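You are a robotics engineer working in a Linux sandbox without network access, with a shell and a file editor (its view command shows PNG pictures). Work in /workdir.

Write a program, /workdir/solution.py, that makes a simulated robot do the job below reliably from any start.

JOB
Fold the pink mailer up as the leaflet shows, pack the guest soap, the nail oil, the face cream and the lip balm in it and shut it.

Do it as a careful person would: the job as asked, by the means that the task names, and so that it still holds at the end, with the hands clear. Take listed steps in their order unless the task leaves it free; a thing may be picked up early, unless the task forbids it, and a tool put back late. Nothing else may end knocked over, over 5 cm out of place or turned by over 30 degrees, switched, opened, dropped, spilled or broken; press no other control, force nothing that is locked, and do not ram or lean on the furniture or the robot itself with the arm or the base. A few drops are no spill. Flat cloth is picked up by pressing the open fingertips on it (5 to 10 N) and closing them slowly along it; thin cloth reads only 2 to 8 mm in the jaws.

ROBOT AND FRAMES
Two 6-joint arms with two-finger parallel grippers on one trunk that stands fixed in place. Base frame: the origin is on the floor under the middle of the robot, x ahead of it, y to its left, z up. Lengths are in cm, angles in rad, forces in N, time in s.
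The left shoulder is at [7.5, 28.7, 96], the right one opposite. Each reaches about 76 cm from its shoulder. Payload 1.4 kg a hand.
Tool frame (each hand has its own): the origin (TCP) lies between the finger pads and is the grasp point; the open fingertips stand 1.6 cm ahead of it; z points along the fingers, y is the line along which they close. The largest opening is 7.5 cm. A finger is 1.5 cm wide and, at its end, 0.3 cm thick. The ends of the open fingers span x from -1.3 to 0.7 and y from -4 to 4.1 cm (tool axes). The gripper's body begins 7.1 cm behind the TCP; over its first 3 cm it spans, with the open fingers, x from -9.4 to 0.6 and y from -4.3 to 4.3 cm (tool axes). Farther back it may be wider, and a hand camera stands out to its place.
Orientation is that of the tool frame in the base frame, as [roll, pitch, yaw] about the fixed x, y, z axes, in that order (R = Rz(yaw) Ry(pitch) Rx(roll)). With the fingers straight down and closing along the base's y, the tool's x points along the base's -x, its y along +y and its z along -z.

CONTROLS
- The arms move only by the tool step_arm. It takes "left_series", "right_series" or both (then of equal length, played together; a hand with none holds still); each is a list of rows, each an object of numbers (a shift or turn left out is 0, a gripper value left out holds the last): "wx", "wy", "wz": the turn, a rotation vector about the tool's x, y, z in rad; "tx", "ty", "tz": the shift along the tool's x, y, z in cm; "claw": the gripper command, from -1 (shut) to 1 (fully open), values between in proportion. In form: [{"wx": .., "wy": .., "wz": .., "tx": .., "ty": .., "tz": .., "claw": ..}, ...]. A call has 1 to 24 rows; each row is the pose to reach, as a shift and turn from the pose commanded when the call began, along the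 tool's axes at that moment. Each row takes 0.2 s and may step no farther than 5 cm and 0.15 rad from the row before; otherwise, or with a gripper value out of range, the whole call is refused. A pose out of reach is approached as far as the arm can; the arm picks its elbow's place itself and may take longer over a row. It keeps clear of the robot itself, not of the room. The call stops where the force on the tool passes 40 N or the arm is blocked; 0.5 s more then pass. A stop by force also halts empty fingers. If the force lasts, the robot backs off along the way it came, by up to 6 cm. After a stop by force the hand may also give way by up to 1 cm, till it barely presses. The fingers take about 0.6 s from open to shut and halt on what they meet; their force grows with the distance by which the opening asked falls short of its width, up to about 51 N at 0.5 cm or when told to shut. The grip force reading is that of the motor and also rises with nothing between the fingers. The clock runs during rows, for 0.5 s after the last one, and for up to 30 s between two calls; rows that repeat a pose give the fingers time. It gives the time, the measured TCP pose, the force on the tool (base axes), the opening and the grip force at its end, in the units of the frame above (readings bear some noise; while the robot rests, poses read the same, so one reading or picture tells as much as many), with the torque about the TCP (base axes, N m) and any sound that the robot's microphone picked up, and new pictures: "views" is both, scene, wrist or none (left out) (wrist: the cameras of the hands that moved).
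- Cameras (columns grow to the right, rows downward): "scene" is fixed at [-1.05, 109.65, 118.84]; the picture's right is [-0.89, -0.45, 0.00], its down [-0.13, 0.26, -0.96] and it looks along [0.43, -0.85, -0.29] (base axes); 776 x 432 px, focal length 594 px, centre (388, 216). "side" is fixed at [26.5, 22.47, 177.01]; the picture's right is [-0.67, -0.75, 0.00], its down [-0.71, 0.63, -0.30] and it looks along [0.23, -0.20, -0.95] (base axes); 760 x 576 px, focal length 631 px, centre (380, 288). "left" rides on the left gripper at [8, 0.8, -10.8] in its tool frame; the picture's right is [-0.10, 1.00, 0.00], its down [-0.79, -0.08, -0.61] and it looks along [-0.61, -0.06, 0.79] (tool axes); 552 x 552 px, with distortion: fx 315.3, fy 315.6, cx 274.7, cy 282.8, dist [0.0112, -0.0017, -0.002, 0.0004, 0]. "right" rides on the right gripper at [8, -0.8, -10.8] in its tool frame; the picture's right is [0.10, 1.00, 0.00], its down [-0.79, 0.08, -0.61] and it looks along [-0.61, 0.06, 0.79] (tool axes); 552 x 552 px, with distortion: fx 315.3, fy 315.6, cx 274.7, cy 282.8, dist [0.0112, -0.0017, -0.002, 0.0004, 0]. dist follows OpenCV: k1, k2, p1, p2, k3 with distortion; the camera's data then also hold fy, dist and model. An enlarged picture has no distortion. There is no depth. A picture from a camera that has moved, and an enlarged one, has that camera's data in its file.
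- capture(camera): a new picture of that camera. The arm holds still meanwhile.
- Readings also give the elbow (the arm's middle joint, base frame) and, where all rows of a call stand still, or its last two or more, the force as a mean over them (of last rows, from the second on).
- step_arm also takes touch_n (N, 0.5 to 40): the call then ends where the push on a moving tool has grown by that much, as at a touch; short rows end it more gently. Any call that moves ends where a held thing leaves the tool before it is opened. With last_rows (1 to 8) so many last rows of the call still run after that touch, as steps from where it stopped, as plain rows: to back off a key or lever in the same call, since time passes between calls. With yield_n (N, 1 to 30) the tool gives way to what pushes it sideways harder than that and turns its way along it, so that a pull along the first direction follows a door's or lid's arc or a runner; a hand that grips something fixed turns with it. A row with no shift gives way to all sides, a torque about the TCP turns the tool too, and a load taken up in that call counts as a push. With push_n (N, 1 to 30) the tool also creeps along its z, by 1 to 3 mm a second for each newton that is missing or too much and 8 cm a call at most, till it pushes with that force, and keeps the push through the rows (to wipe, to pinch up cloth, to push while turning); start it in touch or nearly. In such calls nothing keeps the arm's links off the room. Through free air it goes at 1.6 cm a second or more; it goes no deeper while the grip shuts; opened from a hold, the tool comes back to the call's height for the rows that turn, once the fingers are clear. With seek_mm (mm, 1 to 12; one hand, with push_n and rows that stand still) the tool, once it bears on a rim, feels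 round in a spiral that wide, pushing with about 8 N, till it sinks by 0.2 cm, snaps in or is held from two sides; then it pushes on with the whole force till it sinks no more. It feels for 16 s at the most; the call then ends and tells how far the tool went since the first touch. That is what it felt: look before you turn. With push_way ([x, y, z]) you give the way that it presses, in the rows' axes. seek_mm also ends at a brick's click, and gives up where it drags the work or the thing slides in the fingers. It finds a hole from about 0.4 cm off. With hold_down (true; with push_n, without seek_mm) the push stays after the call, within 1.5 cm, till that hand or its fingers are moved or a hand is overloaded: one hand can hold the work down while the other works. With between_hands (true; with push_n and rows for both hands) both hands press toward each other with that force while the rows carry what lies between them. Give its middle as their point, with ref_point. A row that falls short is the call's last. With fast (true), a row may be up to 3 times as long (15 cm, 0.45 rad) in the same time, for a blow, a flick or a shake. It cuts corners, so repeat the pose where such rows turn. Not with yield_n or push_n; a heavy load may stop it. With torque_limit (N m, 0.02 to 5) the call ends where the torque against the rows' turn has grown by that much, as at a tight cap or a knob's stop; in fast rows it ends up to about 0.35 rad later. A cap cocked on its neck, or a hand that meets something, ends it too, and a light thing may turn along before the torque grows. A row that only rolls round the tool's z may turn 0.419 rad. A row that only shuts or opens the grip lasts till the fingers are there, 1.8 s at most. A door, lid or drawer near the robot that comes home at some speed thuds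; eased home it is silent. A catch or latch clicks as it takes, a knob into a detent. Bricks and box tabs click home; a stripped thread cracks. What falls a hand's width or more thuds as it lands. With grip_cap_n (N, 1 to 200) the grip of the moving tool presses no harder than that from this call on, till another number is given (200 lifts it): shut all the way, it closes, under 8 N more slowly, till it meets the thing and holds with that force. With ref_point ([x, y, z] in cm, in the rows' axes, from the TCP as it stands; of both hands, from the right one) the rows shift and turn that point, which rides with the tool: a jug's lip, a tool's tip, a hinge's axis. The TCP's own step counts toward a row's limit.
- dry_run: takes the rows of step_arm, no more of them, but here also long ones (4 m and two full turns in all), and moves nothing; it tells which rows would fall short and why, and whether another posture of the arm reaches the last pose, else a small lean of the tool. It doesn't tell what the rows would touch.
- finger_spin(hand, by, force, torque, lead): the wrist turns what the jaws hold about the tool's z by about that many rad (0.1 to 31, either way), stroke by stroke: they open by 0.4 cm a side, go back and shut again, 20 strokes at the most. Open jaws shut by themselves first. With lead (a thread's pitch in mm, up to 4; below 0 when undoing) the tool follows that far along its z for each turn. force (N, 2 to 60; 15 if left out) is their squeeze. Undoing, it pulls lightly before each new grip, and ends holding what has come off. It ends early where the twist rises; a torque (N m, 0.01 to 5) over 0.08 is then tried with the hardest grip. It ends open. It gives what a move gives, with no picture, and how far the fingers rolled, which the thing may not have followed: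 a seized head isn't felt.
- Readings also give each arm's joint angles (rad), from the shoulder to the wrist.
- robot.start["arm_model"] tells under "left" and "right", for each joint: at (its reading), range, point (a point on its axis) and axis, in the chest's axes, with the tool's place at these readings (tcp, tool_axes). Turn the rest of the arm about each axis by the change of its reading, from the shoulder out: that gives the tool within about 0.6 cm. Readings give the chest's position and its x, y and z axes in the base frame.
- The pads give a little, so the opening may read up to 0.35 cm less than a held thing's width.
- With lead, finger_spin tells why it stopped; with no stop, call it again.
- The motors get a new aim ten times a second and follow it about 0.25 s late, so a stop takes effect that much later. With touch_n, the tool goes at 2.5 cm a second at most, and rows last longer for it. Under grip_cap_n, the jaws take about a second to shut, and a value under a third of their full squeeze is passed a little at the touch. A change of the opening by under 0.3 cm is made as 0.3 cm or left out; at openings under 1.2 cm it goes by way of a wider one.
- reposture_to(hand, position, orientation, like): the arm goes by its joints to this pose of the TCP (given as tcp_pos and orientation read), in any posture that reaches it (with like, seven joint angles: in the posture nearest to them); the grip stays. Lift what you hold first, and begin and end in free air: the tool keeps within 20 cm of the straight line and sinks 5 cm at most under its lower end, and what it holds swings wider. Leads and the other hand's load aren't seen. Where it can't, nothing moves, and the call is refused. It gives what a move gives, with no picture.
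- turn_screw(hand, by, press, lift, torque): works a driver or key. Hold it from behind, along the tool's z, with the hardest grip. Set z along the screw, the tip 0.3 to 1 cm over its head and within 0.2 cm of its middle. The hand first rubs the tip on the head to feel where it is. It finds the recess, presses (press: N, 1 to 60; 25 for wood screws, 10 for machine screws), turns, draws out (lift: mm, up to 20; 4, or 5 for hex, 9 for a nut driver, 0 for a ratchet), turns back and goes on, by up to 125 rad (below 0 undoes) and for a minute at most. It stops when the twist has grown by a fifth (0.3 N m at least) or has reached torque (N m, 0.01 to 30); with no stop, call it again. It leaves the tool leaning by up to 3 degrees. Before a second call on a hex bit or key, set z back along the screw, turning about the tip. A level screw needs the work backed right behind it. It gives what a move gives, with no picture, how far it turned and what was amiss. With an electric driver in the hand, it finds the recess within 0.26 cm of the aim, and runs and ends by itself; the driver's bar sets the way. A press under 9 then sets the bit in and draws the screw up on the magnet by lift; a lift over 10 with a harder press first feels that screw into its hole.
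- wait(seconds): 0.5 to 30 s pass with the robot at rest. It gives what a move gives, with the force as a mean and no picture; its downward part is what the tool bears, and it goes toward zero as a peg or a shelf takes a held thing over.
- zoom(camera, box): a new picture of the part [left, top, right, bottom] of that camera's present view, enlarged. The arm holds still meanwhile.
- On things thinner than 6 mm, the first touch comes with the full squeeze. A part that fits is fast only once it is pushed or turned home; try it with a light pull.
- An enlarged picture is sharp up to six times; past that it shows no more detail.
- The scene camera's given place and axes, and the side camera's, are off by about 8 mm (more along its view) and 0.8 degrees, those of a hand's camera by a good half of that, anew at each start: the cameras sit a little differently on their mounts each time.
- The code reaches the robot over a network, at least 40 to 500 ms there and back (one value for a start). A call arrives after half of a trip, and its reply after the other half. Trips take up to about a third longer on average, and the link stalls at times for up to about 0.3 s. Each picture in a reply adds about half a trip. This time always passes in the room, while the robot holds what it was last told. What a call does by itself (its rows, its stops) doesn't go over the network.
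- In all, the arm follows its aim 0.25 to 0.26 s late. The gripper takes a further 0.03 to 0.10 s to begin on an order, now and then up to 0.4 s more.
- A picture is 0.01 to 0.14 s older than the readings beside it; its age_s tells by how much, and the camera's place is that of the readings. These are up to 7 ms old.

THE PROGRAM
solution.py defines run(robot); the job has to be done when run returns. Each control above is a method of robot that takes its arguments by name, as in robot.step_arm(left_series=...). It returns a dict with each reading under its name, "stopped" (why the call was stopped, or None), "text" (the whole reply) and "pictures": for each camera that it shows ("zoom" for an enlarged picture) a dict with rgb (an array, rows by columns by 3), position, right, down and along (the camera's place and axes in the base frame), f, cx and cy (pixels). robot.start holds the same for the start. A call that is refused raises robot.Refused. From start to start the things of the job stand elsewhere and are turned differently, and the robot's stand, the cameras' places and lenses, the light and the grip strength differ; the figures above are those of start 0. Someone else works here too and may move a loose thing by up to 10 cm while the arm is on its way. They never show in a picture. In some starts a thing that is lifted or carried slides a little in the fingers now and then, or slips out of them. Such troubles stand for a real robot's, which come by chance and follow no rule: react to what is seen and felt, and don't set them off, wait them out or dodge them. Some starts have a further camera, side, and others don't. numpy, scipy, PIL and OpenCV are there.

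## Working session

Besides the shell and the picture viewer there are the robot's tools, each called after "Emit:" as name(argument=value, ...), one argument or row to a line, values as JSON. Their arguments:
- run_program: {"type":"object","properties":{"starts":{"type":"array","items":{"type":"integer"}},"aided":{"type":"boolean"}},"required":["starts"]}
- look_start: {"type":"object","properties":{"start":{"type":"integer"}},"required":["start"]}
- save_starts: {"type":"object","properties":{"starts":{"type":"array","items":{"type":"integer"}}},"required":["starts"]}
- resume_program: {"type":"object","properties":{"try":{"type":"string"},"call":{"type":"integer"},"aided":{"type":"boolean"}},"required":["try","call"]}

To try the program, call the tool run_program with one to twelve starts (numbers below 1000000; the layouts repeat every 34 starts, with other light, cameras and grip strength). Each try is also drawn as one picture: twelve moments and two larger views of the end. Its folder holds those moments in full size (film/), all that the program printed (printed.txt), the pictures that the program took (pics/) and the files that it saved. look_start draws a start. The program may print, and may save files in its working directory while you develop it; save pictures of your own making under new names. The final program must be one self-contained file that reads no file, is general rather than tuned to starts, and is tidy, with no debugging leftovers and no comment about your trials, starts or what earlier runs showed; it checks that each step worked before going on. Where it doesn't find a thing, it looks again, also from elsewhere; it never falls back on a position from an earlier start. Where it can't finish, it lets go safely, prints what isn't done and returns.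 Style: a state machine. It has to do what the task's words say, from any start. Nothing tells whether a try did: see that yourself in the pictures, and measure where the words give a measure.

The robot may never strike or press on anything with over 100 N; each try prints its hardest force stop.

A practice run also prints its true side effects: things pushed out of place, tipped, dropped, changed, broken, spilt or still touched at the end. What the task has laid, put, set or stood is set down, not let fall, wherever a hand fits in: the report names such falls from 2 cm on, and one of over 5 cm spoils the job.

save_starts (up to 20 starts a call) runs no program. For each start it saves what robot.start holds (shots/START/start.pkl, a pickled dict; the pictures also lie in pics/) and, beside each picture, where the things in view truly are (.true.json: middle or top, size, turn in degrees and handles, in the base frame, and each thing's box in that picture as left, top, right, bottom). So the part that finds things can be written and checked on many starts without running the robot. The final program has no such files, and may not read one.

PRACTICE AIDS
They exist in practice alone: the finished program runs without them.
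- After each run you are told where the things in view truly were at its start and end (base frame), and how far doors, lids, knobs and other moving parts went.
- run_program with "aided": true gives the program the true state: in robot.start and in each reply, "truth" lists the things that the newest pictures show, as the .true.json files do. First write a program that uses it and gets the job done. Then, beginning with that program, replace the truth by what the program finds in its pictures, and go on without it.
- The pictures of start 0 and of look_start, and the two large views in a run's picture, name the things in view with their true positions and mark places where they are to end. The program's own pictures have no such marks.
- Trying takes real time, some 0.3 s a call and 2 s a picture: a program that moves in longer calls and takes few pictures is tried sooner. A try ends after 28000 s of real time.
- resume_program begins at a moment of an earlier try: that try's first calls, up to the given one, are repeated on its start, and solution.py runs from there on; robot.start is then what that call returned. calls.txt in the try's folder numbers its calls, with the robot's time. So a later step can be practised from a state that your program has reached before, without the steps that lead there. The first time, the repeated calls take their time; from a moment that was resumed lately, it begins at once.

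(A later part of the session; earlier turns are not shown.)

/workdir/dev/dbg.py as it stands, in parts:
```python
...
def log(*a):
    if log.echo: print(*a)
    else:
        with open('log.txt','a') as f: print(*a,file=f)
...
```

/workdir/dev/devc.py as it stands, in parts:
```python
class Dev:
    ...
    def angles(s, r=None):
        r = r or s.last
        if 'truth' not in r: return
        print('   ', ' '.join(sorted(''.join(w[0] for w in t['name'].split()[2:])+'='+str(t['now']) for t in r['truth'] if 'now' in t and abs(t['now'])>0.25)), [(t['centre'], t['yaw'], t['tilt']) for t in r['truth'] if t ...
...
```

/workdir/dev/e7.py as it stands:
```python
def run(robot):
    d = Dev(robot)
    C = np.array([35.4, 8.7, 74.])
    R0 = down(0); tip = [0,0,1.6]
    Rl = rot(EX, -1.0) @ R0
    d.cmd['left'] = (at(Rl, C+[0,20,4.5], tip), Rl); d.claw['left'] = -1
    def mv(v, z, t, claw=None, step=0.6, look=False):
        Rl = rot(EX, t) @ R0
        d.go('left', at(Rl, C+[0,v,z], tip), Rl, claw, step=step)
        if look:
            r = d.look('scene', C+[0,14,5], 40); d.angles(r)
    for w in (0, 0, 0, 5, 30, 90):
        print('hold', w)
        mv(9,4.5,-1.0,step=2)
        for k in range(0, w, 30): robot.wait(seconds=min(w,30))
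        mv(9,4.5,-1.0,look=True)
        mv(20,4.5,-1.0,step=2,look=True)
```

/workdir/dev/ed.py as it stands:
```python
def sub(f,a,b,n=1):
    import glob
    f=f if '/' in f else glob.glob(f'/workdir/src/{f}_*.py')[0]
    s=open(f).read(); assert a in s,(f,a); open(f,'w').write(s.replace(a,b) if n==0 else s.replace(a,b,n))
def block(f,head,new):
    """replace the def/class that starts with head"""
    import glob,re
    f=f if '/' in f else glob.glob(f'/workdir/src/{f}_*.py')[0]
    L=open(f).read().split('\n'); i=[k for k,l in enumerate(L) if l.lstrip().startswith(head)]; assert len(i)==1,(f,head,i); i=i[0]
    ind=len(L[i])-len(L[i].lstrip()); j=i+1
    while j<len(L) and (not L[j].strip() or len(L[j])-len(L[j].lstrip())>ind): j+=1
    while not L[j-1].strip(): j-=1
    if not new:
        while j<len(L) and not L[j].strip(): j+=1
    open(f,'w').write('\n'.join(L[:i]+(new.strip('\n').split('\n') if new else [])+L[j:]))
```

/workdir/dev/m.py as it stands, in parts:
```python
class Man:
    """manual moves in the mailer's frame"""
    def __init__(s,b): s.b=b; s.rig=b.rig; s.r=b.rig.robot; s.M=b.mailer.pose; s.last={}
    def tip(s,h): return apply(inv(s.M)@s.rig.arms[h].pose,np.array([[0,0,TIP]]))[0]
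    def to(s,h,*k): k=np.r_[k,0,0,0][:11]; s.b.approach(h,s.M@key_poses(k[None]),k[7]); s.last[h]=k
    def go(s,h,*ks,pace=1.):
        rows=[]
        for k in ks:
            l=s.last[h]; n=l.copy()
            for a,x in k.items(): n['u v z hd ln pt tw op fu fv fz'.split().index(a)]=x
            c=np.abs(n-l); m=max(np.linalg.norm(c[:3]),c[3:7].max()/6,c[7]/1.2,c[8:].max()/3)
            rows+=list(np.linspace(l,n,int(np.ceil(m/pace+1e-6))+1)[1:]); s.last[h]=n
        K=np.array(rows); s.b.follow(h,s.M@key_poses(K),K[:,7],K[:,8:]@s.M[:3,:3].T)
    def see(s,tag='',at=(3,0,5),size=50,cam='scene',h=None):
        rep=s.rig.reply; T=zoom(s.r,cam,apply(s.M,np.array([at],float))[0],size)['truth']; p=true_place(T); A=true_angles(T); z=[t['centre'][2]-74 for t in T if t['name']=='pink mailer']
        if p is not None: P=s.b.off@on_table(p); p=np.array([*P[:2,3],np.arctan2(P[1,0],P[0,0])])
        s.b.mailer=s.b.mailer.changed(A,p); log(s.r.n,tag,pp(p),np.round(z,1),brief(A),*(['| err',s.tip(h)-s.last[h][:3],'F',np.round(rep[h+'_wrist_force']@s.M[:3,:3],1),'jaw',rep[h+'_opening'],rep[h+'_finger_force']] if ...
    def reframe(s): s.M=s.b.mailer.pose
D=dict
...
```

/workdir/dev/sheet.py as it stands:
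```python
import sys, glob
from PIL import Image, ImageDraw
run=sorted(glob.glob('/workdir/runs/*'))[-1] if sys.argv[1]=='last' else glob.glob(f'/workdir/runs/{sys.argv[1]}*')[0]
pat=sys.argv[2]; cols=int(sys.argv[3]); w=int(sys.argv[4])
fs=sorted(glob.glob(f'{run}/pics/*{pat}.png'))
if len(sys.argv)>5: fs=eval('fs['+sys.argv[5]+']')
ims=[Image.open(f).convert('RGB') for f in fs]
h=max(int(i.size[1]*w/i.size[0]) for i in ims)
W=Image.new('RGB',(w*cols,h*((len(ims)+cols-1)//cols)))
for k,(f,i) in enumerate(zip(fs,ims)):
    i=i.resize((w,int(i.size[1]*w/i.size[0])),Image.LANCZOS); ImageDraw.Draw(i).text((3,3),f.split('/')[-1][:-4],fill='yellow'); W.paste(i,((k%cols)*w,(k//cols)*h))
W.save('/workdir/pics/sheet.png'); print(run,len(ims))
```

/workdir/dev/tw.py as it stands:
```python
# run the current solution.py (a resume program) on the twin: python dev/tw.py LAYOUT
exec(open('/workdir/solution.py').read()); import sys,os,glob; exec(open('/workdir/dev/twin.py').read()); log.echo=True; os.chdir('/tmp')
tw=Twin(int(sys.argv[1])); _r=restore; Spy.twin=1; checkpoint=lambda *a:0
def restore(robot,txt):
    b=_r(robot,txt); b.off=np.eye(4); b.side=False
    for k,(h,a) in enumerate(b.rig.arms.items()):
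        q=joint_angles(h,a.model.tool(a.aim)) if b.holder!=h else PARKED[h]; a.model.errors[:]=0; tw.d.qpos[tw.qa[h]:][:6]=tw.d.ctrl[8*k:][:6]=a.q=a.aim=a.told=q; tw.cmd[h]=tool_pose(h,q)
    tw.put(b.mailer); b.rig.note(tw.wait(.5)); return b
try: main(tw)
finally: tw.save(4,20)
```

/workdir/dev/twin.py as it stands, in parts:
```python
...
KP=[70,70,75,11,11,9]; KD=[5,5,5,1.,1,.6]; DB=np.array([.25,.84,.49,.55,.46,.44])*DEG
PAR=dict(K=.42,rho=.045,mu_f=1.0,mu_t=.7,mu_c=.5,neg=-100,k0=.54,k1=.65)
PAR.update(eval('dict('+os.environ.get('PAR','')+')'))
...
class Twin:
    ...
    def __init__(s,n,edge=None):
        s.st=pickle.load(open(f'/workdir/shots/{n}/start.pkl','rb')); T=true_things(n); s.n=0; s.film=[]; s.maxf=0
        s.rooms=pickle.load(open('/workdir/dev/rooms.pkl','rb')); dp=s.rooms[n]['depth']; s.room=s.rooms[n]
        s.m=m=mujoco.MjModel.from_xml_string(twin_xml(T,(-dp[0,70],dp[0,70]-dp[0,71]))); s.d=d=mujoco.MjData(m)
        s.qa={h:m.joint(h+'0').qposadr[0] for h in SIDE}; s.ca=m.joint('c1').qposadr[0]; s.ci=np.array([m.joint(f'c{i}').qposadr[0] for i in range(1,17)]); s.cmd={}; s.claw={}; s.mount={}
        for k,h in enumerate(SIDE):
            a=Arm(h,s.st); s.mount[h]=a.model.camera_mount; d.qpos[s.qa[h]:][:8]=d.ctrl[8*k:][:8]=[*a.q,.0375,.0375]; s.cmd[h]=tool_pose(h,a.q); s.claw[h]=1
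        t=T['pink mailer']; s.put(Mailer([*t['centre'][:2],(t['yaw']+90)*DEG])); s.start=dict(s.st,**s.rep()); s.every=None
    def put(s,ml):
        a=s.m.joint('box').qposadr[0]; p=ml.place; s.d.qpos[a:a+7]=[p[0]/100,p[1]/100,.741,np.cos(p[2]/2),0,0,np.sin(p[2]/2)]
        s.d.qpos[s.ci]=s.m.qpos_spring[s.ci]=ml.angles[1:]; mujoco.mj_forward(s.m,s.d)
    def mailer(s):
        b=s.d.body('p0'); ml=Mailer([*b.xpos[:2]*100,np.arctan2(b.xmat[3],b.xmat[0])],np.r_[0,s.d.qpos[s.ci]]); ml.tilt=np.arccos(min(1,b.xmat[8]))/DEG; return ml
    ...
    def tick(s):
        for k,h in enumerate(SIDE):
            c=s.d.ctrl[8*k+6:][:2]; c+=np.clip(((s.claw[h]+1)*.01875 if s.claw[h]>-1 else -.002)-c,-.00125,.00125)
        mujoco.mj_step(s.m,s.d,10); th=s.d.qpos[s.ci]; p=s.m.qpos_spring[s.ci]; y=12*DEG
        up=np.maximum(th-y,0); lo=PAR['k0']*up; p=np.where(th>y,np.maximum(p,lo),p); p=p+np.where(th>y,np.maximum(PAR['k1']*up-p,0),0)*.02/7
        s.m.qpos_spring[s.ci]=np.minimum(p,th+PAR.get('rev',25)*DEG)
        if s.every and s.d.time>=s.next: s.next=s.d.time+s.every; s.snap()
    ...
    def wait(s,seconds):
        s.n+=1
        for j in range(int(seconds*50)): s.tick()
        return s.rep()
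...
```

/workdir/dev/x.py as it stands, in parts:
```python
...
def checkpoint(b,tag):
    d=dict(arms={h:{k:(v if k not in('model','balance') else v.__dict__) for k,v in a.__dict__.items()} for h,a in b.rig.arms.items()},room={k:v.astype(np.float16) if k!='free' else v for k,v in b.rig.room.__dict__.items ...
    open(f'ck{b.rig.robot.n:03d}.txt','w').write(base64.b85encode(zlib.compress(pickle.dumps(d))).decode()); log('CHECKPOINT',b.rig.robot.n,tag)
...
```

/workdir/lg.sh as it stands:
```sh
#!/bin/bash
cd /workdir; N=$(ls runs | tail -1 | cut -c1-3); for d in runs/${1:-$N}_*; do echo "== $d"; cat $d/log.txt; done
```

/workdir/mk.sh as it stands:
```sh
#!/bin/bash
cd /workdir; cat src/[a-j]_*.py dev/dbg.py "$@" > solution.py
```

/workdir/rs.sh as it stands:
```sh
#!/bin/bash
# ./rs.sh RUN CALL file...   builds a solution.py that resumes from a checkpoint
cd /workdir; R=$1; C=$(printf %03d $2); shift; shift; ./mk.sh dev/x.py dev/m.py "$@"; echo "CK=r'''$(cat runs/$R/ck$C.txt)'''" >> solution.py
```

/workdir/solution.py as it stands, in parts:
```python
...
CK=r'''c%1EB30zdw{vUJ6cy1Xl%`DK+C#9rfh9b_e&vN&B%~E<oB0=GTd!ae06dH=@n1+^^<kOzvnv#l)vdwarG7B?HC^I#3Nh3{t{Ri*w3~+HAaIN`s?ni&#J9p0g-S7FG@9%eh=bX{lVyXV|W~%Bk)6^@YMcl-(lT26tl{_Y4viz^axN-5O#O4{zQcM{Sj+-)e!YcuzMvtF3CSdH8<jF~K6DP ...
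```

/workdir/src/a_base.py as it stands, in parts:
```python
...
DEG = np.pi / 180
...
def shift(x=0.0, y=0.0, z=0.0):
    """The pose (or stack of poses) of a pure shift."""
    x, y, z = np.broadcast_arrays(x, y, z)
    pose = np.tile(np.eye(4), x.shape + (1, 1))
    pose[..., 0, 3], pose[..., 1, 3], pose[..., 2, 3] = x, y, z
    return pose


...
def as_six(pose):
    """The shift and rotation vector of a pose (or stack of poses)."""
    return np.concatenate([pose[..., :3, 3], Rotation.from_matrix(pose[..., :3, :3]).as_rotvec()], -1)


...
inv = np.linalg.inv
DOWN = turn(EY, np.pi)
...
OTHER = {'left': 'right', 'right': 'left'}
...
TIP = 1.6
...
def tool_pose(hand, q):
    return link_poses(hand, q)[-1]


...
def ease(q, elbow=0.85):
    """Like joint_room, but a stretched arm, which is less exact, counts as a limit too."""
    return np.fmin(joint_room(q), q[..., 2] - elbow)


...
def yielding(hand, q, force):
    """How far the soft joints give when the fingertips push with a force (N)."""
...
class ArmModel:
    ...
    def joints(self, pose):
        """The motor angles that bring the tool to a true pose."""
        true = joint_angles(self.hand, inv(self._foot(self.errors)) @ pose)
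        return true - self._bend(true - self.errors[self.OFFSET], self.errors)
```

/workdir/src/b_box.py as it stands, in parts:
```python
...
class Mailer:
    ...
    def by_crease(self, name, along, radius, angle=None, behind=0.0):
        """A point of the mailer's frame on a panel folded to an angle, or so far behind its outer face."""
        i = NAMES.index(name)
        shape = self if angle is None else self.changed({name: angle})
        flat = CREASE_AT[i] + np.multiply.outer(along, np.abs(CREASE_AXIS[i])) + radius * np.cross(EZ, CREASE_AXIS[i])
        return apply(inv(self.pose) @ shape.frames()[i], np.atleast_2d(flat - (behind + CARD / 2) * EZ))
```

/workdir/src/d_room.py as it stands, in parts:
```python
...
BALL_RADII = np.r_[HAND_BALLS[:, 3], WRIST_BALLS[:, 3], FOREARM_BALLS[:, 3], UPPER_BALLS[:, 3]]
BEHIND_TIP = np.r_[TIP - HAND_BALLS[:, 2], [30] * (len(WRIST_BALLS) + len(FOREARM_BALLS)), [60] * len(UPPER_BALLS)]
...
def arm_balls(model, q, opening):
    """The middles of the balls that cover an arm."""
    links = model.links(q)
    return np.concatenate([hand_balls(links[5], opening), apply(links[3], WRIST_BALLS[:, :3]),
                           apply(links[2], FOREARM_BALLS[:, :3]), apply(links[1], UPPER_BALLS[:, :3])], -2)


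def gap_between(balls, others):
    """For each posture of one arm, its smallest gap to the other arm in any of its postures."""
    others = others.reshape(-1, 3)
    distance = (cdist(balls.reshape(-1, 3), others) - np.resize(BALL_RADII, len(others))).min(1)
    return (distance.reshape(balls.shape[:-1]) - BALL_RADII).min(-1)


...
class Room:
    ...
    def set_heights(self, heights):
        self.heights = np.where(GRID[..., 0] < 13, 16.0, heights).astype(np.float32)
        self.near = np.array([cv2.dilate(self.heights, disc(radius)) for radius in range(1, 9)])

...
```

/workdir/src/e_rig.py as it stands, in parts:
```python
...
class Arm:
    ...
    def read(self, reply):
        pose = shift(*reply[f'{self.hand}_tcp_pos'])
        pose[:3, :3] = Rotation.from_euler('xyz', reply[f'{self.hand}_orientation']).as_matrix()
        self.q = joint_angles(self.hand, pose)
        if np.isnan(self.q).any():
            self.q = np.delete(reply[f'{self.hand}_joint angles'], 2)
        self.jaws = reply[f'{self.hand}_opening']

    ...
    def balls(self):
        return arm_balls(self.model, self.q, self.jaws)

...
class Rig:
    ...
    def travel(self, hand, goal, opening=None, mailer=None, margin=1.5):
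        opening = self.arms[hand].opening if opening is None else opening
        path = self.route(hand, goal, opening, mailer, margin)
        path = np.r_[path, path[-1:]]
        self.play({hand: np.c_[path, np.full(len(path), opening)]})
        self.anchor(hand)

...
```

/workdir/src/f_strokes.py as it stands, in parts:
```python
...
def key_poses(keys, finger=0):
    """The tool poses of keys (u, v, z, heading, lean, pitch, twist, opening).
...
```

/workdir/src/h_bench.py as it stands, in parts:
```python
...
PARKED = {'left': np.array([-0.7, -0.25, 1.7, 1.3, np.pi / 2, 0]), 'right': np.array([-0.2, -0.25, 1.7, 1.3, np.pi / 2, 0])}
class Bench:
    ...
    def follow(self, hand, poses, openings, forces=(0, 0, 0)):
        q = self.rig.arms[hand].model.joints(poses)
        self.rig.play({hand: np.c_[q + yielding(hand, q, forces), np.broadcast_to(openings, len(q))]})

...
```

```bash
cd /workdir && python - <<'E'
exec(open('dev/ed.py').read())
sub('d',"GRID[..., 0] < 13, 16.0","GRID[..., 0] < 15, 16.0")
sub('dev/m.py',"s.last={}","s.last={}; s.f=dict(left=0,right=0)")
sub('dev/m.py',"np.array([[0,0,TIP]]))[0]","np.array([[0,s.f[h]*s.rig.arms[h].jaws/2*np.cos(s.last[h][6]*DEG),TIP]]))[0]")
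sub('dev/m.py',"key_poses(k[None])","key_poses(k[None],s.f[h])")
sub('dev/m.py',"K=np.array(rows); s.b.follow(h,s.M@key_poses(K),K[:,7],K[:,8:]@s.M[:3,:3].T)","""K=np.array(rows); P=s.M@key_poses(K,s.f[h]); F=K[:,8:]@s.M[:3,:3].T; a=s.rig.arms[h]; q=a.model.joints(P); B=arm_balls(a.model,q+yielding(h,q,F),K[:,7])
        g=gap_between(B,s.rig.arms[OTHER[h]].balls()).min(); p=(np.hypot(np.maximum(B[...,0]-15,0),np.maximum(np.abs(B[...,2]-87)-3,0))-BALL_RADII)[:,BEHIND_TIP<=30].min()
        if min(g,p)<.7 or ease(q).min()<0: log('   WARN other',round(g,1),'platform',round(p,1),'ease',ease(q).min().round(2))
        s.b.follow(h,P,K[:,7],F)""")
E
cat > dev/f4.py <<'E'
def main(robot):
    b=restore(robot,CK); m=Man(b); rig=b.rig; L,R='left','right'
    if hasattr(robot,'dry_run'):
        for pts in ([(22,-5,96),(12,-5,96)]+[(12,-5,z) for z in np.arange(94,88,-.3)],[(22,-5,96),(22,-5,89)]+[(x,-5,89) for x in np.arange(19,13,-.3)]):
            st=as_six(inv(tool_pose(R,rig.arms[R].told))@shift(*np.array(pts).T)@DOWN); t=robot.dry_run(right_series=[dict(zip('tx ty tz wx wy wz'.split(),map(float,x))) for x in st])['text']; log(t[t.find('('):][:70])
    m.to(L,10,3,3,-90,0,0,0,7); b.holder=L
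    m.go(L,D(z=.2),D(fz=-5),D(fu=-3.5),D(u=3.5),D(fu=0),D(fz=-15),pace=.6); m.see('dragged',h=L); m.reframe(); checkpoint(b,'dragged')
    m.f[R]=1; m.to(R,-12.2,-6,2,90,12,-20,0,6); m.go(R,D(z=-.5),D(u=-11.4))
    for f in (1,2,3,4):
        m.go(R,D(z=-.5,fu=0),D(fu=f),D(z=.2),pace=.3); m.see(f'F{f}',(-9,-6,1),12,h=R)
    for z,u in ((1,-11.2),(2,-10.7),(2.8,-9.8)): m.go(R,D(z=z,u=u),pace=.3); m.see(z,(-9,-6,1),12,h=R)
    for a in (60,90,120,140):
        p=b.mailer.by_crease('front',3,4.6,a)[0]; m.go(R,D(u=p[0],z=p[2]+.2,fu=0,op=4),pace=.5); m.see(a,(-7,0,2),25,h=R)
    rig.wait(5); m.go(R,D(u=-6,z=4.6),D(u=-9),D(z=8)); m.see('rest',(-7,0,2),25); checkpoint(b,'front')
    m.go(L,D(fz=0),D(z=4)); b.holder=None; rig.travel(L,PARKED[L],mailer=b.mailer); m.reframe(); m.f[R]=0
    a=b.mailer['front']; p=b.mailer.by_crease('front',-3,3.2,a,-.1)[0]
    m.to(R,p[0]-1.5,-3,8,90,15,-20,0,5); m.go(R,D(u=p[0],z=p[2]),D(op=0),D(),D()); m.see('pinched',h=R); checkpoint(b,'pinched')
    for z in (3,8,14,22): m.go(R,D(z=p[2]+z,u=p[0]+z*.4)); m.see(z,(3,0,8),60,h=R)
E
./rs.sh 013_start4 43 dev/f4.py; python dev/tw.py 4 2>&1 | cut -c1-90
```

```text
5 dragged (38.35 14.69 -1.9) [0.1]  | err [ 0.83 -0.34  0.29] F [0. 0. 0.] jaw 6.988579280
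9 F1 (38.35 14.69 -1.9) [0.1] front=8 | err [ 0.13 -0.1  -0.01] F [0. 0. 0.] jaw 6.0041886
11 F2 (38.35 14.69 -1.9) [0.1] front=7 | err [0.1  0.01 0.05] F [0. 0. 0.] jaw 6.010050149
13 F3 (38.35 14.69 -1.8) [0.1] front=7 | err [0.11 0.01 0.07] F [0. 0. 0.] jaw 6.015114864
15 F4 (38.35 14.69 -1.8) [0.1] front=8 | err [ 0.12 -0.09  0.06] F [0. 0. 0.] jaw 6.020765
17 1 (38.35 14.69 -1.8) [0.1] front=17 | err [ 0.13 -0.08  0.17] F [0. 0. 0.] jaw 6.017706
19 2 (38.35 14.69 -1.8) [0.1] front=32 | err [ 0.23 -0.06  0.42] F [0. 0. 0.] jaw 6.015960
21 2.8 (38.35 14.69 -1.8) [0.1] front=59 | err [1.4  0.24 0.84] F [0. 0. 0.] jaw 6.0059287
23 60 (38.35 14.69 -1.8) [0.1] front=59 | err [-0.45  0.11 -0.1 ] F [0. 0. 0.] jaw 4.00343
25 90 (38.35 14.69 -1.8) [0.1] front=81 | err [-0.78  0.1   0.  ] F [0. 0. 0.] jaw 4.00608
   WARN other -1.1 platform 13.1 ease 0.68
27 120 (38.35 14.69 -1.8) [0.1] front=101 | err [-1.48  0.12  0.45] F [0. 0. 0.] jaw 3.998
   WARN other -1.9 platform 15.3 ease 0.64
29 140 (38.36 14.70 -1.8) [0.1] front=105 | err [-2.41  0.17  1.28] F [0. 0. 0.] jaw 3.982
   WARN other -1.0 platform 9.4 ease 0.68
32 rest (38.36 14.70 -1.7) [0.1] front=56
   WARN other -1.3 platform 18.9 ease 0.77
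37 pinched (37.63 14.53 -1.5) [0.1] front=74 | err [ 0.35  0.   -0.01] F [0. 0. 0.] jaw 0.
39 3 (38.19 14.52 -1.6) [1.9] front=62 back=9 lid=5 lo=-3 ro=-3 | err [-0.1   0.01  0.02] 
41 8 (39.78 14.36 -1.6) [5.6] front=50 back=8 lid=11 tuck=6 lo=-4 lt=-1 ro=-4 rt=-1 | err 
43 14 (41.91 14.27 -1.7) [11.] front=45 back=3 lid=7 tuck=4 lo=-4 ro=-4 | err [-0.12 -0.1 
   WARN other nan platform nan ease -9.0
Traceback (most recent call last):
  File "/workdir/dev/tw.py", line 9, in <module>
    try: main(tw)
         ~~~~^^^^
  File "<string>", line 1475, in main
  File "<string>", line 1445, in go
  File "<string>", line 1223, in follow
  File "<string>", line 810, in play
Trouble: the right arm cannot reach
```

```bash
cd /workdir && sed -i 's/m.to(L,10,3,3,-90,0,0,0,7)/m.to(L,10,3,3,-90,0,-25,0,7)/; s/D(z=.2),D(fz=-5)/D(z=.4),D(fz=-5)/; s/u=p\[0\]+z\*.4/u=p[0]+z*.1/; s/(3,8,14,22)/(3,8,14,19)/; s/PARKED\[L\]/PARKED[L]-[.5,0,0,0,0,0]/' dev/f4.py; ./rs.sh 013_start4 43 dev/f4.py; python dev/tw.py 4 2>&1 | cut -c1-90 | tail -12
```

```text
25 90 (38.58 14.66 -1.9) [0.1] front=81 | err [-0.78  0.13  0.01] F [0. 0. 0.] jaw 4.00607
   WARN other 0.7 platform 13.3 ease 0.67
27 120 (38.58 14.66 -1.9) [0.1] front=112 | err [-0.62  0.15  0.24] F [0. 0. 0.] jaw 4.005
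   WARN other -0.6 platform 15.5 ease 0.64
29 140 (38.58 14.66 -1.9) [0.1] front=124 | err [-1.05  0.19  0.79] F [0. 0. 0.] jaw 3.993
   WARN other 0.4 platform 9.7 ease 0.67
32 rest (38.59 14.67 -1.9) [0.1] front=67
38 pinched (38.51 14.64 -1.8) [0.1] front=74 | err [ 0.36 -0.01 -0.01] F [0. 0. 0.] jaw 0.
40 3 (38.33 14.63 -1.8) [2.] front=63 back=6 lid=6 lo=-3 ro=-3 | err [ 0.03 -0.03  0.02] F
42 8 (38.54 14.54 -1.9) [6.2] front=55 back=3 lid=6 tuck=4 lo=-4 lt=-1 ro=-4 rt=-1 | err [
44 14 (38.84 14.49 -2.0) [11.6] front=49 lid=3 tuck=3 lo=-4 lt=-1 ro=-4 rt=-1 | err [-0.09
46 19 (39.03 14.46 -1.9) [15.9] front=44 back=-5 tuck=2 lo=-4 ro=-4 | err [-0.14 -0.11 -0.
```

```bash
cd /workdir && sed -i 's/m.to(L,10,3,3/m.to(L,10,5,3/' dev/f4.py; ./rs.sh 013_start4 43 dev/f4.py
```

```text
(no output)
```

Emit:
resume_program(
  try="013_start4",
  call=43,
  aided=true,
)

```text
start 4: the program ran to its end; ended at 158 s after 49 calls; force stops 0; side effects: none; picture: runs/027_start4/film.png
truly, at the start (base frame, cm): pink mailer middle [42.2, 14.6, 74.1], turned -95.0 degrees; guest soap middle [43.9, -30.7, 75.6], turned 105.0 degrees; pink mailer inside top [42.6, 14.6, 74.3], turned -95.0 degrees; nail oil middle [51.5, -20.0, 75.8], turned 105.0 degrees; face cream middle [41.7, -22.2, 75.9], turned 105.0 degrees; lip balm middle [53.7, -28.4, 75.4], turned 105.0 degrees; pink mailer front wall middle [33.7, 15.3, 74.1], turned to 0.0 degrees (shut 90.0, open 0.0); pink mailer right front ear middle [32.9, 3.8, 74.1], turned to -0.0 degrees (shut 90.0, open 0.0); pink mailer right outer wall middle [41.3, 2.4, 74.1], turned to -0.0 degrees (shut 90.0, open 0.0); pink mailer right wall top middle [41.0, -0.9, 74.1], turned to 0.0 degrees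 (shut 90.0, open 0.0); pink mailer left front ear middle [34.8, 26.7, 74.1], turned to -0.0 degrees (shut 90.0, open 0.0); pink mailer right inner wall middle [40.7, -4.0, 74.1], turned to 0.0 degrees (shut 90.0, open 0.0); pink mailer back wall middle [50.8, 13.9, 74.1], turned to -0.0 degrees (shut 90.0, open 0.0); pink mailer right back ear middle [49.7, 2.5, 74.1], turned to 0.0 degrees (shut 90.0, open 0.0); pink mailer left outer wall middle [43.2, 26.8, 74.1], turned to -0.0 degrees (shut 90.0, open 0.0); pink mailer left wall top middle [43.5, 30.0, 74.1], turned to 0.0 degrees (shut 90.0, open 0.0)
truly, at the end (base frame, cm): pink mailer middle [37.3, 13.7, 74.2], turned -85.0 degrees; guest soap middle [43.9, -30.7, 75.6], turned 105.0 degrees; pink mailer inside top [37.7, 13.7, 74.3], turned -85.0 degrees; nail oil middle [51.5, -20.0, 75.8], turned 105.0 degrees; face cream middle [41.7, -22.2, 75.9], turned 105.0 degrees; lip balm middle [53.7, -28.4, 75.4], turned 105.0 degrees; pink mailer front wall middle [28.8, 12.9, 74.2], turned to -0.8 degrees (shut 90.0, open 0.0); pink mailer right front ear middle [30.0, 1.4, 74.2], turned to 0.1 degrees (shut 90.0, open 0.0); pink mailer right outer wall middle [38.5, 1.5, 74.2], turned to -0.1 degrees (shut 90.0, open 0.0); pink mailer right wall top middle [38.8, -1.7, 74.2], turned to -0.0 degrees (shut 90.0, open 0.0); pink mailer left front ear middle [27.8, 24.3, 74.1], turned to 0.2 degrees (shut 90.0, open 0.0); pink mailer back wall middle [45.8, 14.5, 74.2], turned to -0.2 degrees (shut 90.0, open 0.0); pink mailer left outer wall middle [36.1, 25.9, 74.2], turned to 0.3 degrees (shut 90.0, open 0.0); pink mailer right inner wall middle [39.1, -4.9, 74.2], turned to -0.0 degrees (shut 90.0, open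 0.0); pink mailer right back ear middle [46.8, 3.0, 74.2], turned to 0.0 degrees (shut 90.0, open 0.0); pink mailer left wall top middle [35.8, 29.1, 74.2], turned to -0.0 degrees (shut 90.0, open 0.0)
truly, parts that move: pink mailer front wall turns from 90 (shut) to 0 (open) degrees: 0 at the start, -0.8 to 6.2 on the way, -0.8 at the end; pink mailer right front ear turns from 90 (shut) to 0 (open) degrees: -0 at the start, -0 to 0.1 on the way, 0.1 at the end; pink mailer right outer wall turns from 90 (shut) to 0 (open) degrees: -0 at the start, -0.1 to 0.2 on the way, -0.1 at the end; pink mailer right wall top turns from 90 (shut) to 0 (open) degrees: 0 at the start, 0 to 0 on the way, -0 at the end; pink mailer left front ear turns from 90 (shut) to 0 (open) degrees: -0 at the start, -0 to 0.2 on the way, 0.2 at the end; pink mailer right inner wall turns from 90 (shut) to 0 (open) degrees: 0 at the start, 0 to 0 on the way, -0 at the end; pink mailer back wall turns from 90 (shut) to 0 (open) degrees: -0 at the start, -0.2 to 0.6 on the way, -0.2 at the end; pink mailer right back ear turns from 90 (shut) to 0 (open) degrees: 0 at the start, 0 to 0 on the way, 0 at the end
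```

```bash
cd /workdir && ./lg.sh; python dev/sheet.py last zoom 5 300
```

```text
== runs/027_start4
h
h
6 dragged (37.05 14.35 0.9) [0.1]  | err [ 0.01  0.07 -0.09] F [ 3.  -1.4 17.7] jaw 6.98 0.1
CHECKPOINT 6 dragged
10 F1 (37.05 14.36 0.9) [0.2] front=2 | err [ 0.22 -0.26 -0.39] F [ 0.2  0.9 -2.3] jaw 6.01 0.4
12 F2 (37.07 14.36 1.1) [0.2] front=1 | err [ 0.26 -0.16 -0.4 ] F [-2.5 -0.4 -2.9] jaw 6.01 0.5
14 F3 (37.07 14.36 1.1) [0.2] front=2 | err [ 0.3  -0.18 -0.36] F [-1.6  0.1 -1.9] jaw 6.02 0.8
16 F4 (37.11 14.36 1.1) [0.2] front=2 | err [ 0.4  -0.28 -0.39] F [-3.2 -0.  -1.6] jaw 6.03 1.9
18 1 (37.15 14.32 1.4) [0.2] front=6 | err [ 0.28 -0.39 -0.62] F [-2.7 -0.2 -2.1] jaw 6.03 0.9
20 2 (37.35 14.20 2.6) [0.1]  | err [ 1.93 -0.08  0.48] F [-0.2  0.  -1.5] jaw 6.0 0.1
22 2.8 (37.35 14.20 2.6) [0.1]  | err [2.27 0.35 0.58] F [-0.8 -0.9 -1.4] jaw 6.0 0.1
24 60 (37.35 14.20 2.6) [0.1]  | err [-0.07 -0.16 -0.28] F [-0.6  0.9 -0.6] jaw 4.0 0.1
26 90 (37.35 14.20 2.6) [0.1]  | err [-0.02 -0.1  -0.08] F [-0.9 -3.1 -1.2] jaw 4.0 0.0
28 120 (37.35 14.20 2.6) [0.1]  | err [-0.02 -0.15 -0.1 ] F [-2.2 -3.   0.2] jaw 4.0 0.0
30 140 (37.35 14.20 2.6) [0.1]  | err [-0.01 -0.1  -0.06] F [-2.4 -3.7 -0.2] jaw 4.0 0.1
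33 rest (37.35 14.20 2.6) [0.1] 
CHECKPOINT 33 front
39 pinched (36.29 13.74 5.5) [0.2]  | err [-0.43  0.26  0.22] F [-0.1 -0.1  0.9] jaw 0.0 40.2
CHECKPOINT 39 pinched
41 3 (36.29 13.74 5.5) [0.2]  | err [-0.31 -0.04 -0.3 ] F [-0.1  0.4 -1.1] jaw 0.0 39.5
43 8 (36.29 13.74 5.5) [0.2]  | err [-0.26 -0.04 -0.32] F [ 0.5  0.1 -0.9] jaw 0.0 39.6
45 14 (36.29 13.74 5.5) [0.2]  | err [-0.14 -0.11 -0.37] F [-0.6 -0.2 -1.7] jaw 0.0 39.9
47 19 (36.29 13.74 5.5) [0.2]  | err [-0.03  0.1   0.12] F [ 0.1 -0.4  0.4] jaw 0.0 40.0
/workdir/runs/027_start4 18
```

View /workdir/pics/sheet.png

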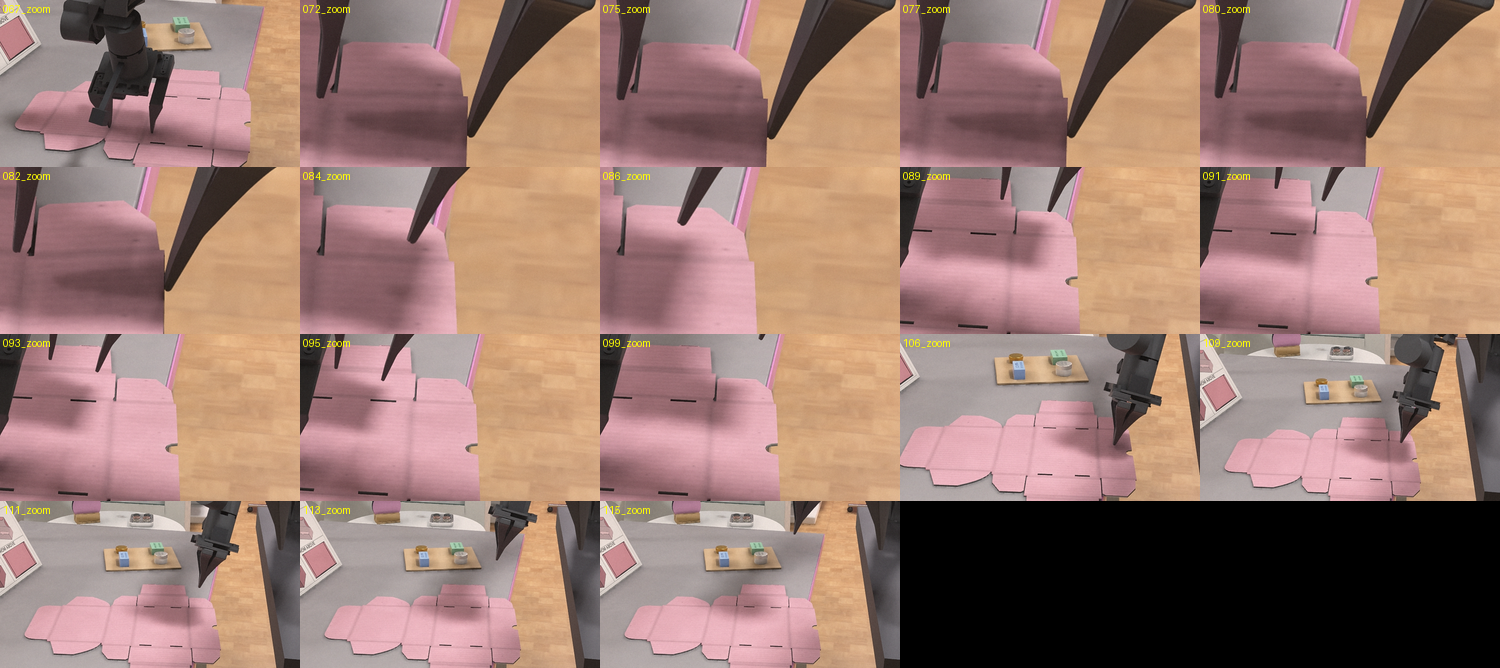

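```bash
cd /workdir && cut -c1-220 runs/009_start15/printed.txt | head -24; cat dev/e7.py | tail -12; cut -c1-220 runs/010_start15/printed.txt | head -24
```

```text
t=18.9 left cmd [35.4  24.86 82.64] err [ 0.13  1.82 -0.84] F [-0.5, 4.1, 0.6] o 7.52
    liw=17.3 low=0.9 lwt=26.6 [([35.5, 9.3, 74.1], -89.0, 0)]
t=22.1 left cmd [35.4  22.02 86.52] err [ 0.13  0.34 -0.15] F [0.8, 0.2, -0.1] o 7.52
    liw=3.2 lwt=26.5 [([35.5, 9.3, 74.1], -89.0, 0)]
t=23.8 left cmd [35.4  19.52 87.32] err [-0.01  0.22 -0.46] F [1.4, 0.7, -1.5] o 7.52
    liw=3.2 lwt=26.5 [([35.5, 9.3, 74.1], -89.0, 0)]
t=27.6 left cmd [35.4  32.02 87.02] err [ 0.1  -0.15  0.18] F [-1.5, -2.2, 0.8] o 7.52
    liw=3.2 lwt=26.5 [([35.5, 9.3, 74.1], -89.0, 0)]
    liw=3.2 lwt=26.5 [([35.5, 9.3, 74.1], -89.0, 0)]
t=53.0 left cmd [35.4  23.05 78.86] err [-0.08  2.   -0.34] F [-0.7, 12.2, 4.4] o 0.0
    liw=5.9 low=31.4 lwt=42.4 row=0.3 [([35.6, 9.3, 74.1], -89.0, 0)]
t=55.0 left cmd [35.4  19.05 79.36] err [-0.07  0.26 -0.28] F [1.4, 2.7, -1.0] o 0.0
    liw=5.7 low=100.6 lwt=28.0 row=0.3 [([35.6, 9.3, 74.1], -89.0, 0)]
t=56.9 left cmd [35.4  30.05 79.36] err [ 0.14 -0.29  0.2 ] F [-1.7, -2.1, 0.3] o 0.0
    liw=5.7 low=47.9 lwt=27.7 row=0.3 [([35.6, 9.3, 74.1], -89.0, 0)]
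t=60.6 left cmd [35.4  15.95 79.49] err [-0.01  0.38 -0.47] F [0.7, 2.9, -0.3] o 0.0
    liw=5.6 low=133.1 lwt=27.4 row=0.3 [([35.6, 9.3, 74.1], -89.0, 0)]
t=62.9 left cmd [35.4  30.05 79.36] err [ 0.07 -0.15  0.21] F [-0.8, -1.4, 1.4] o 0.0
    liw=5.6 low=66.4 lwt=27.4 row=0.3 [([35.6, 9.3, 74.1], -89.0, 0)]
t=68.1 left cmd [35.4  13.6  78.82] err [0.   1.41 0.11] F [1.1, 8.7, 6.1] o 0.0
    liw=5.6 low=141.4 lwt=27.3 [([35.6, 9.4, 74.1], -89.0, 0)]
t=72.0 left cmd [35.4  30.05 79.36] err [ 0.08 -0.27  0.22] F [-2.1, -2.3, 0.1] o 0.0
    liw=5.6 low=77.3 lwt=27.3 [([35.6, 9.4, 74.1], -89.0, 0)]
    liw=5.6 low=77.3 lwt=27.3 [([35.6, 9.4, 74.1], -88.0, 0)]
    d.cmd['left'] = (at(Rl, C+[0,20,4.5], tip), Rl); d.claw['left'] = -1
    def mv(v, z, t, claw=None, step=0.6, look=False):
        Rl = rot(EX, t) @ R0
        d.go('left', at(Rl, C+[0,v,z], tip), Rl, claw, step=step)
        if look:
            r = d.look('scene', C+[0,14,5], 40); d.angles(r)
    for w in (0, 0, 0, 5, 30, 90):
        print('hold', w)
        mv(9,4.5,-1.0,step=2)
        for k in range(0, w, 30): robot.wait(seconds=min(w,30))
        mv(9,4.5,-1.0,look=True)
        mv(20,4.5,-1.0,step=2,look=True)
hold 0
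    liw=5.6 low=97.0 lwt=27.4 row=0.3 [([35.6, 9.3, 74.1], -89.0, 0)]
    liw=5.6 low=50.4 lwt=27.4 [([35.6, 9.3, 74.1], -89.0, 0)]
hold 0
    liw=5.6 low=97.2 lwt=27.2 [([35.6, 9.4, 74.1], -89.0, 0)]
    liw=5.6 low=51.8 lwt=27.2 [([35.6, 9.4, 74.1], -89.0, 0)]
hold 0
    liw=5.5 low=98.2 lwt=27.1 [([35.6, 9.4, 74.1], -89.0, 0)]
    liw=5.5 low=53.1 lwt=27.1 [([35.6, 9.4, 74.1], -89.0, 0)]
hold 5
    liw=5.5 low=98.0 lwt=27.0 [([35.6, 9.4, 74.1], -89.0, 0)]
    liw=5.5 low=54.8 lwt=27.0 [([35.6, 9.4, 74.1], -89.0, 0)]
hold 30
    liw=5.4 low=99.3 lwt=26.9 [([35.6, 9.4, 74.1], -89.0, 0)]
    liw=5.4 low=56.3 lwt=26.9 [([35.6, 9.4, 74.1], -89.0, 0)]
hold 90
    liw=5.4 low=98.9 lwt=26.7 [([35.6, 9.5, 74.1], -89.0, 0)]
    liw=5.4 low=56.4 lwt=26.7 [([35.6, 9.5, 74.1], -89.0, 0)]
```

```bash
cd /workdir
cat > dev/f4.py <<'E'
def main(robot):
    b=restore(robot,CK); m=Man(b); rig=b.rig; L,R='left','right'
    m.to(L,5,0,3,-90,0,0,0,7); b.holder=L
    m.go(L,D(z=.2),D(fz=-5),D(fu=-3.5),D(u=0),D(fu=0),D(fz=0),D(z=3),pace=.6); m.see('dragged',h=L); m.reframe(); b.holder=None; checkpoint(b,'dragged')
    m.to(L,13,6,3,-90,0,-25,0,7); b.holder=L; m.go(L,D(z=.4),D(fz=-15),pace=.6)
    m.f[R]=1; m.to(R,-12.3,-4,2,90,15,-20,0,7.5); m.go(R,D(z=-1.3),D(u=-11.1),D(fu=3),pace=.5); m.see('in',(-9,-4,1),12,h=R)
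    E=lambda a,r,c,d=1.3: D(u=c-r*np.cos(a*DEG)+.26*d,z=r*np.sin(a*DEG)-d)
    for a in (5,10,20,30,45):
        m.go(R,D(E(a,17.1,5.68),fu=3-a/25),pace=.5); m.see(a,(-3,-4,4),30,h=R)
    m.go(R,*[E(a,17.1,5.68) for a in (30,15,0)],D(fu=0,u=-12.3),pace=.7); m.see('back',(-3,-4,4),30,h=R)
    m.go(L,D(fz=0),D(z=6,u=9),D(u=0,v=13),D(z=.4),D(fz=-15),pace=.6); m.see('released'); m.reframe()
    m.go(R,D(u=-12.3,z=-1.3),D(u=-11.1),D(fu=4),pace=.5)
    for a in (10,20,35,50):
        m.go(R,D(E(a,5.75,-5.68),fu=4-a/25,fz=1),pace=.3); m.see(a,(-9,-4,1),12,h=R)
    for a in (70,90,120,145):
        p=b.mailer.by_crease('front',3,4.6,a)[0]; m.go(R,D(u=p[0],z=p[2]+.2,fu=2*np.sin(a*DEG),fz=2*np.cos(a*DEG),op=4),pace=.5); m.see(a,(-7,0,2),25,h=R)
    rig.wait(5); m.go(R,D(u=-6,z=4.6,fu=0,fz=0),D(u=-9),D(z=8)); m.see('rest',(-7,0,2),25); checkpoint(b,'front')
E
python - <<'E'
exec(open('dev/ed.py').read())
sub('dev/twin.py',"""        up=np.maximum(th-y,0); lo=PAR['k0']*up; p=np.where(th>y,np.maximum(p,lo),p); p=p+np.where(th>y,np.maximum(PAR['k1']*up-p,0),0)*.02/7
        s.m.qpos_spring[s.ci]=np.minimum(p,th+PAR.get('rev',25)*DEG)""","""        s.mx=np.maximum(s.mx,th); sb=np.maximum(14*DEG,PAR['sb']*s.mx*np.minimum(s.mx/(80*DEG),1)); p=np.clip(p,th-sb,th+sb); p=p+np.maximum(th-.8*sb-p,0)*.02/7
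        s.m.qpos_spring[s.ci]=p; s.m.jnt_stiffness[s.cj]=s.k0*PAR['My']/PAR['K']/sb""")
sub('dev/twin.py',"s.d.qpos[s.ci]=s.m.qpos_spring[s.ci]=ml.angles[1:];","s.d.qpos[s.ci]=s.m.qpos_spring[s.ci]=ml.angles[1:]; s.mx=1.7*ml.angles[1:];")
sub('dev/twin.py',"s.cmd={}; s.claw={}","s.cj=[m.joint(f'c{i}').id for i in range(1,17)]; s.k0=m.jnt_stiffness[s.cj].copy(); m.dof_frictionloss[m.jnt_dofadr[s.cj]]=s.k0*.1; s.cmd={}; s.claw={}")
sub('dev/twin.py',"PAR=dict(K=.42,","PAR=dict(sb=.51,My=.6,K=.42,")
E
./rs.sh 013_start4 43 dev/f4.py; python dev/tw.py 4 2>&1 | cut -c1-110
```

```text
5 dragged (38.73 14.82 -4.4) [0.1]  | err [0.07 0.12 0.01] F [0. 0. 0.] jaw 7.000000000000009 0
10 in (38.72 14.82 -4.4) [0.1]  | err [-0.14  0.02  0.04] F [0. 0. 0.] jaw 7.51732352122797 0
12 5 (38.73 14.82 -4.4) [0.3] front=1 back=2 | err [-0.22 -0.16 -0.15] F [0. 0. 0.] jaw 7.515147532884833 0
14 10 (38.77 14.81 -4.3) [0.7] front=4 back=6 | err [-0.28 -0.19 -0.09] F [0. 0. 0.] jaw 7.515068727529704 0
16 20 (38.95 14.78 -4.3) [1.6] front=7 back=15 | err [-0.36 -0.2  -0.08] F [0. 0. 0.] jaw 7.512867457552533 0
18 30 (39.33 14.74 -4.2) [2.6] front=6 back=26 | err [-0.4  -0.2   0.03] F [0. 0. 0.] jaw 7.511471286575489 0
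20 45 (40.20 14.67 -4.1) [3.9] front=6 back=41 | err [-0.41 -0.16  0.13] F [0. 0. 0.] jaw 7.508196796184255 0
22 back (38.95 14.77 -4.2) [1.5] back=14 | err [2.1  0.18 1.6 ] F [0. 0. 0.] jaw 7.487366099148063 0
26 released (39.28 14.86 -2.7) [1.1] front=7 back=24 lid=-1 lfe=5 lbe=5 lo=6
29 10 (39.45 14.84 -2.1) [0.9] front=8 back=24 lid=-1 lfe=4 lbe=3 lo=5 | err [0.25 0.38 0.61] F [0. 0. 0.] jaw
31 20 (39.59 14.87 -1.6) [1.1] front=11 back=24 lid=-1 lfe=5 lbe=5 lo=6 | err [0.19 0.33 0.21] F [0. 0. 0.] ja
33 35 (39.76 14.86 -0.9) [1.1] front=24 back=24 lid=-1 lfe=4 lbe=4 lo=6 | err [0.06 0.3  0.14] F [0. 0. 0.] ja
35 50 (39.87 14.83 -0.5) [0.8] front=42 back=24 lid=-1 lfe=1 lbe=2 lo=4 | err [0.12 0.22 0.17] F [0. 0. 0.] ja
37 70 (39.93 14.83 -0.2) [0.8] front=63 back=24 lid=-1 lbe=2 lo=4 | err [0.14 0.3  0.  ] F [0. 0. 0.] jaw 4.00
39 90 (39.99 14.82 -0.0) [0.4] front=76 back=24 lid=-1 lo=2 | err [-0.16  0.11 -0.2 ] F [0. 0. 0.] jaw 4.01033
41 120 (40.04 14.82 0.2) [0.1] front=96 back=24 lid=-1 lfe=-6 | err [-0.95 -0.01 -0.02] F [0. 0. 0.] jaw 4.013
43 145 (40.05 14.82 0.3) [0.1] front=115 back=24 lid=-1 lfe=-38 | err [-1.21  0.12  0.8 ] F [0. 0. 0.] jaw 4.0
46 rest (40.09 14.84 0.5) [0.1] front=80 back=24 lid=-1 lfe=-30
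```

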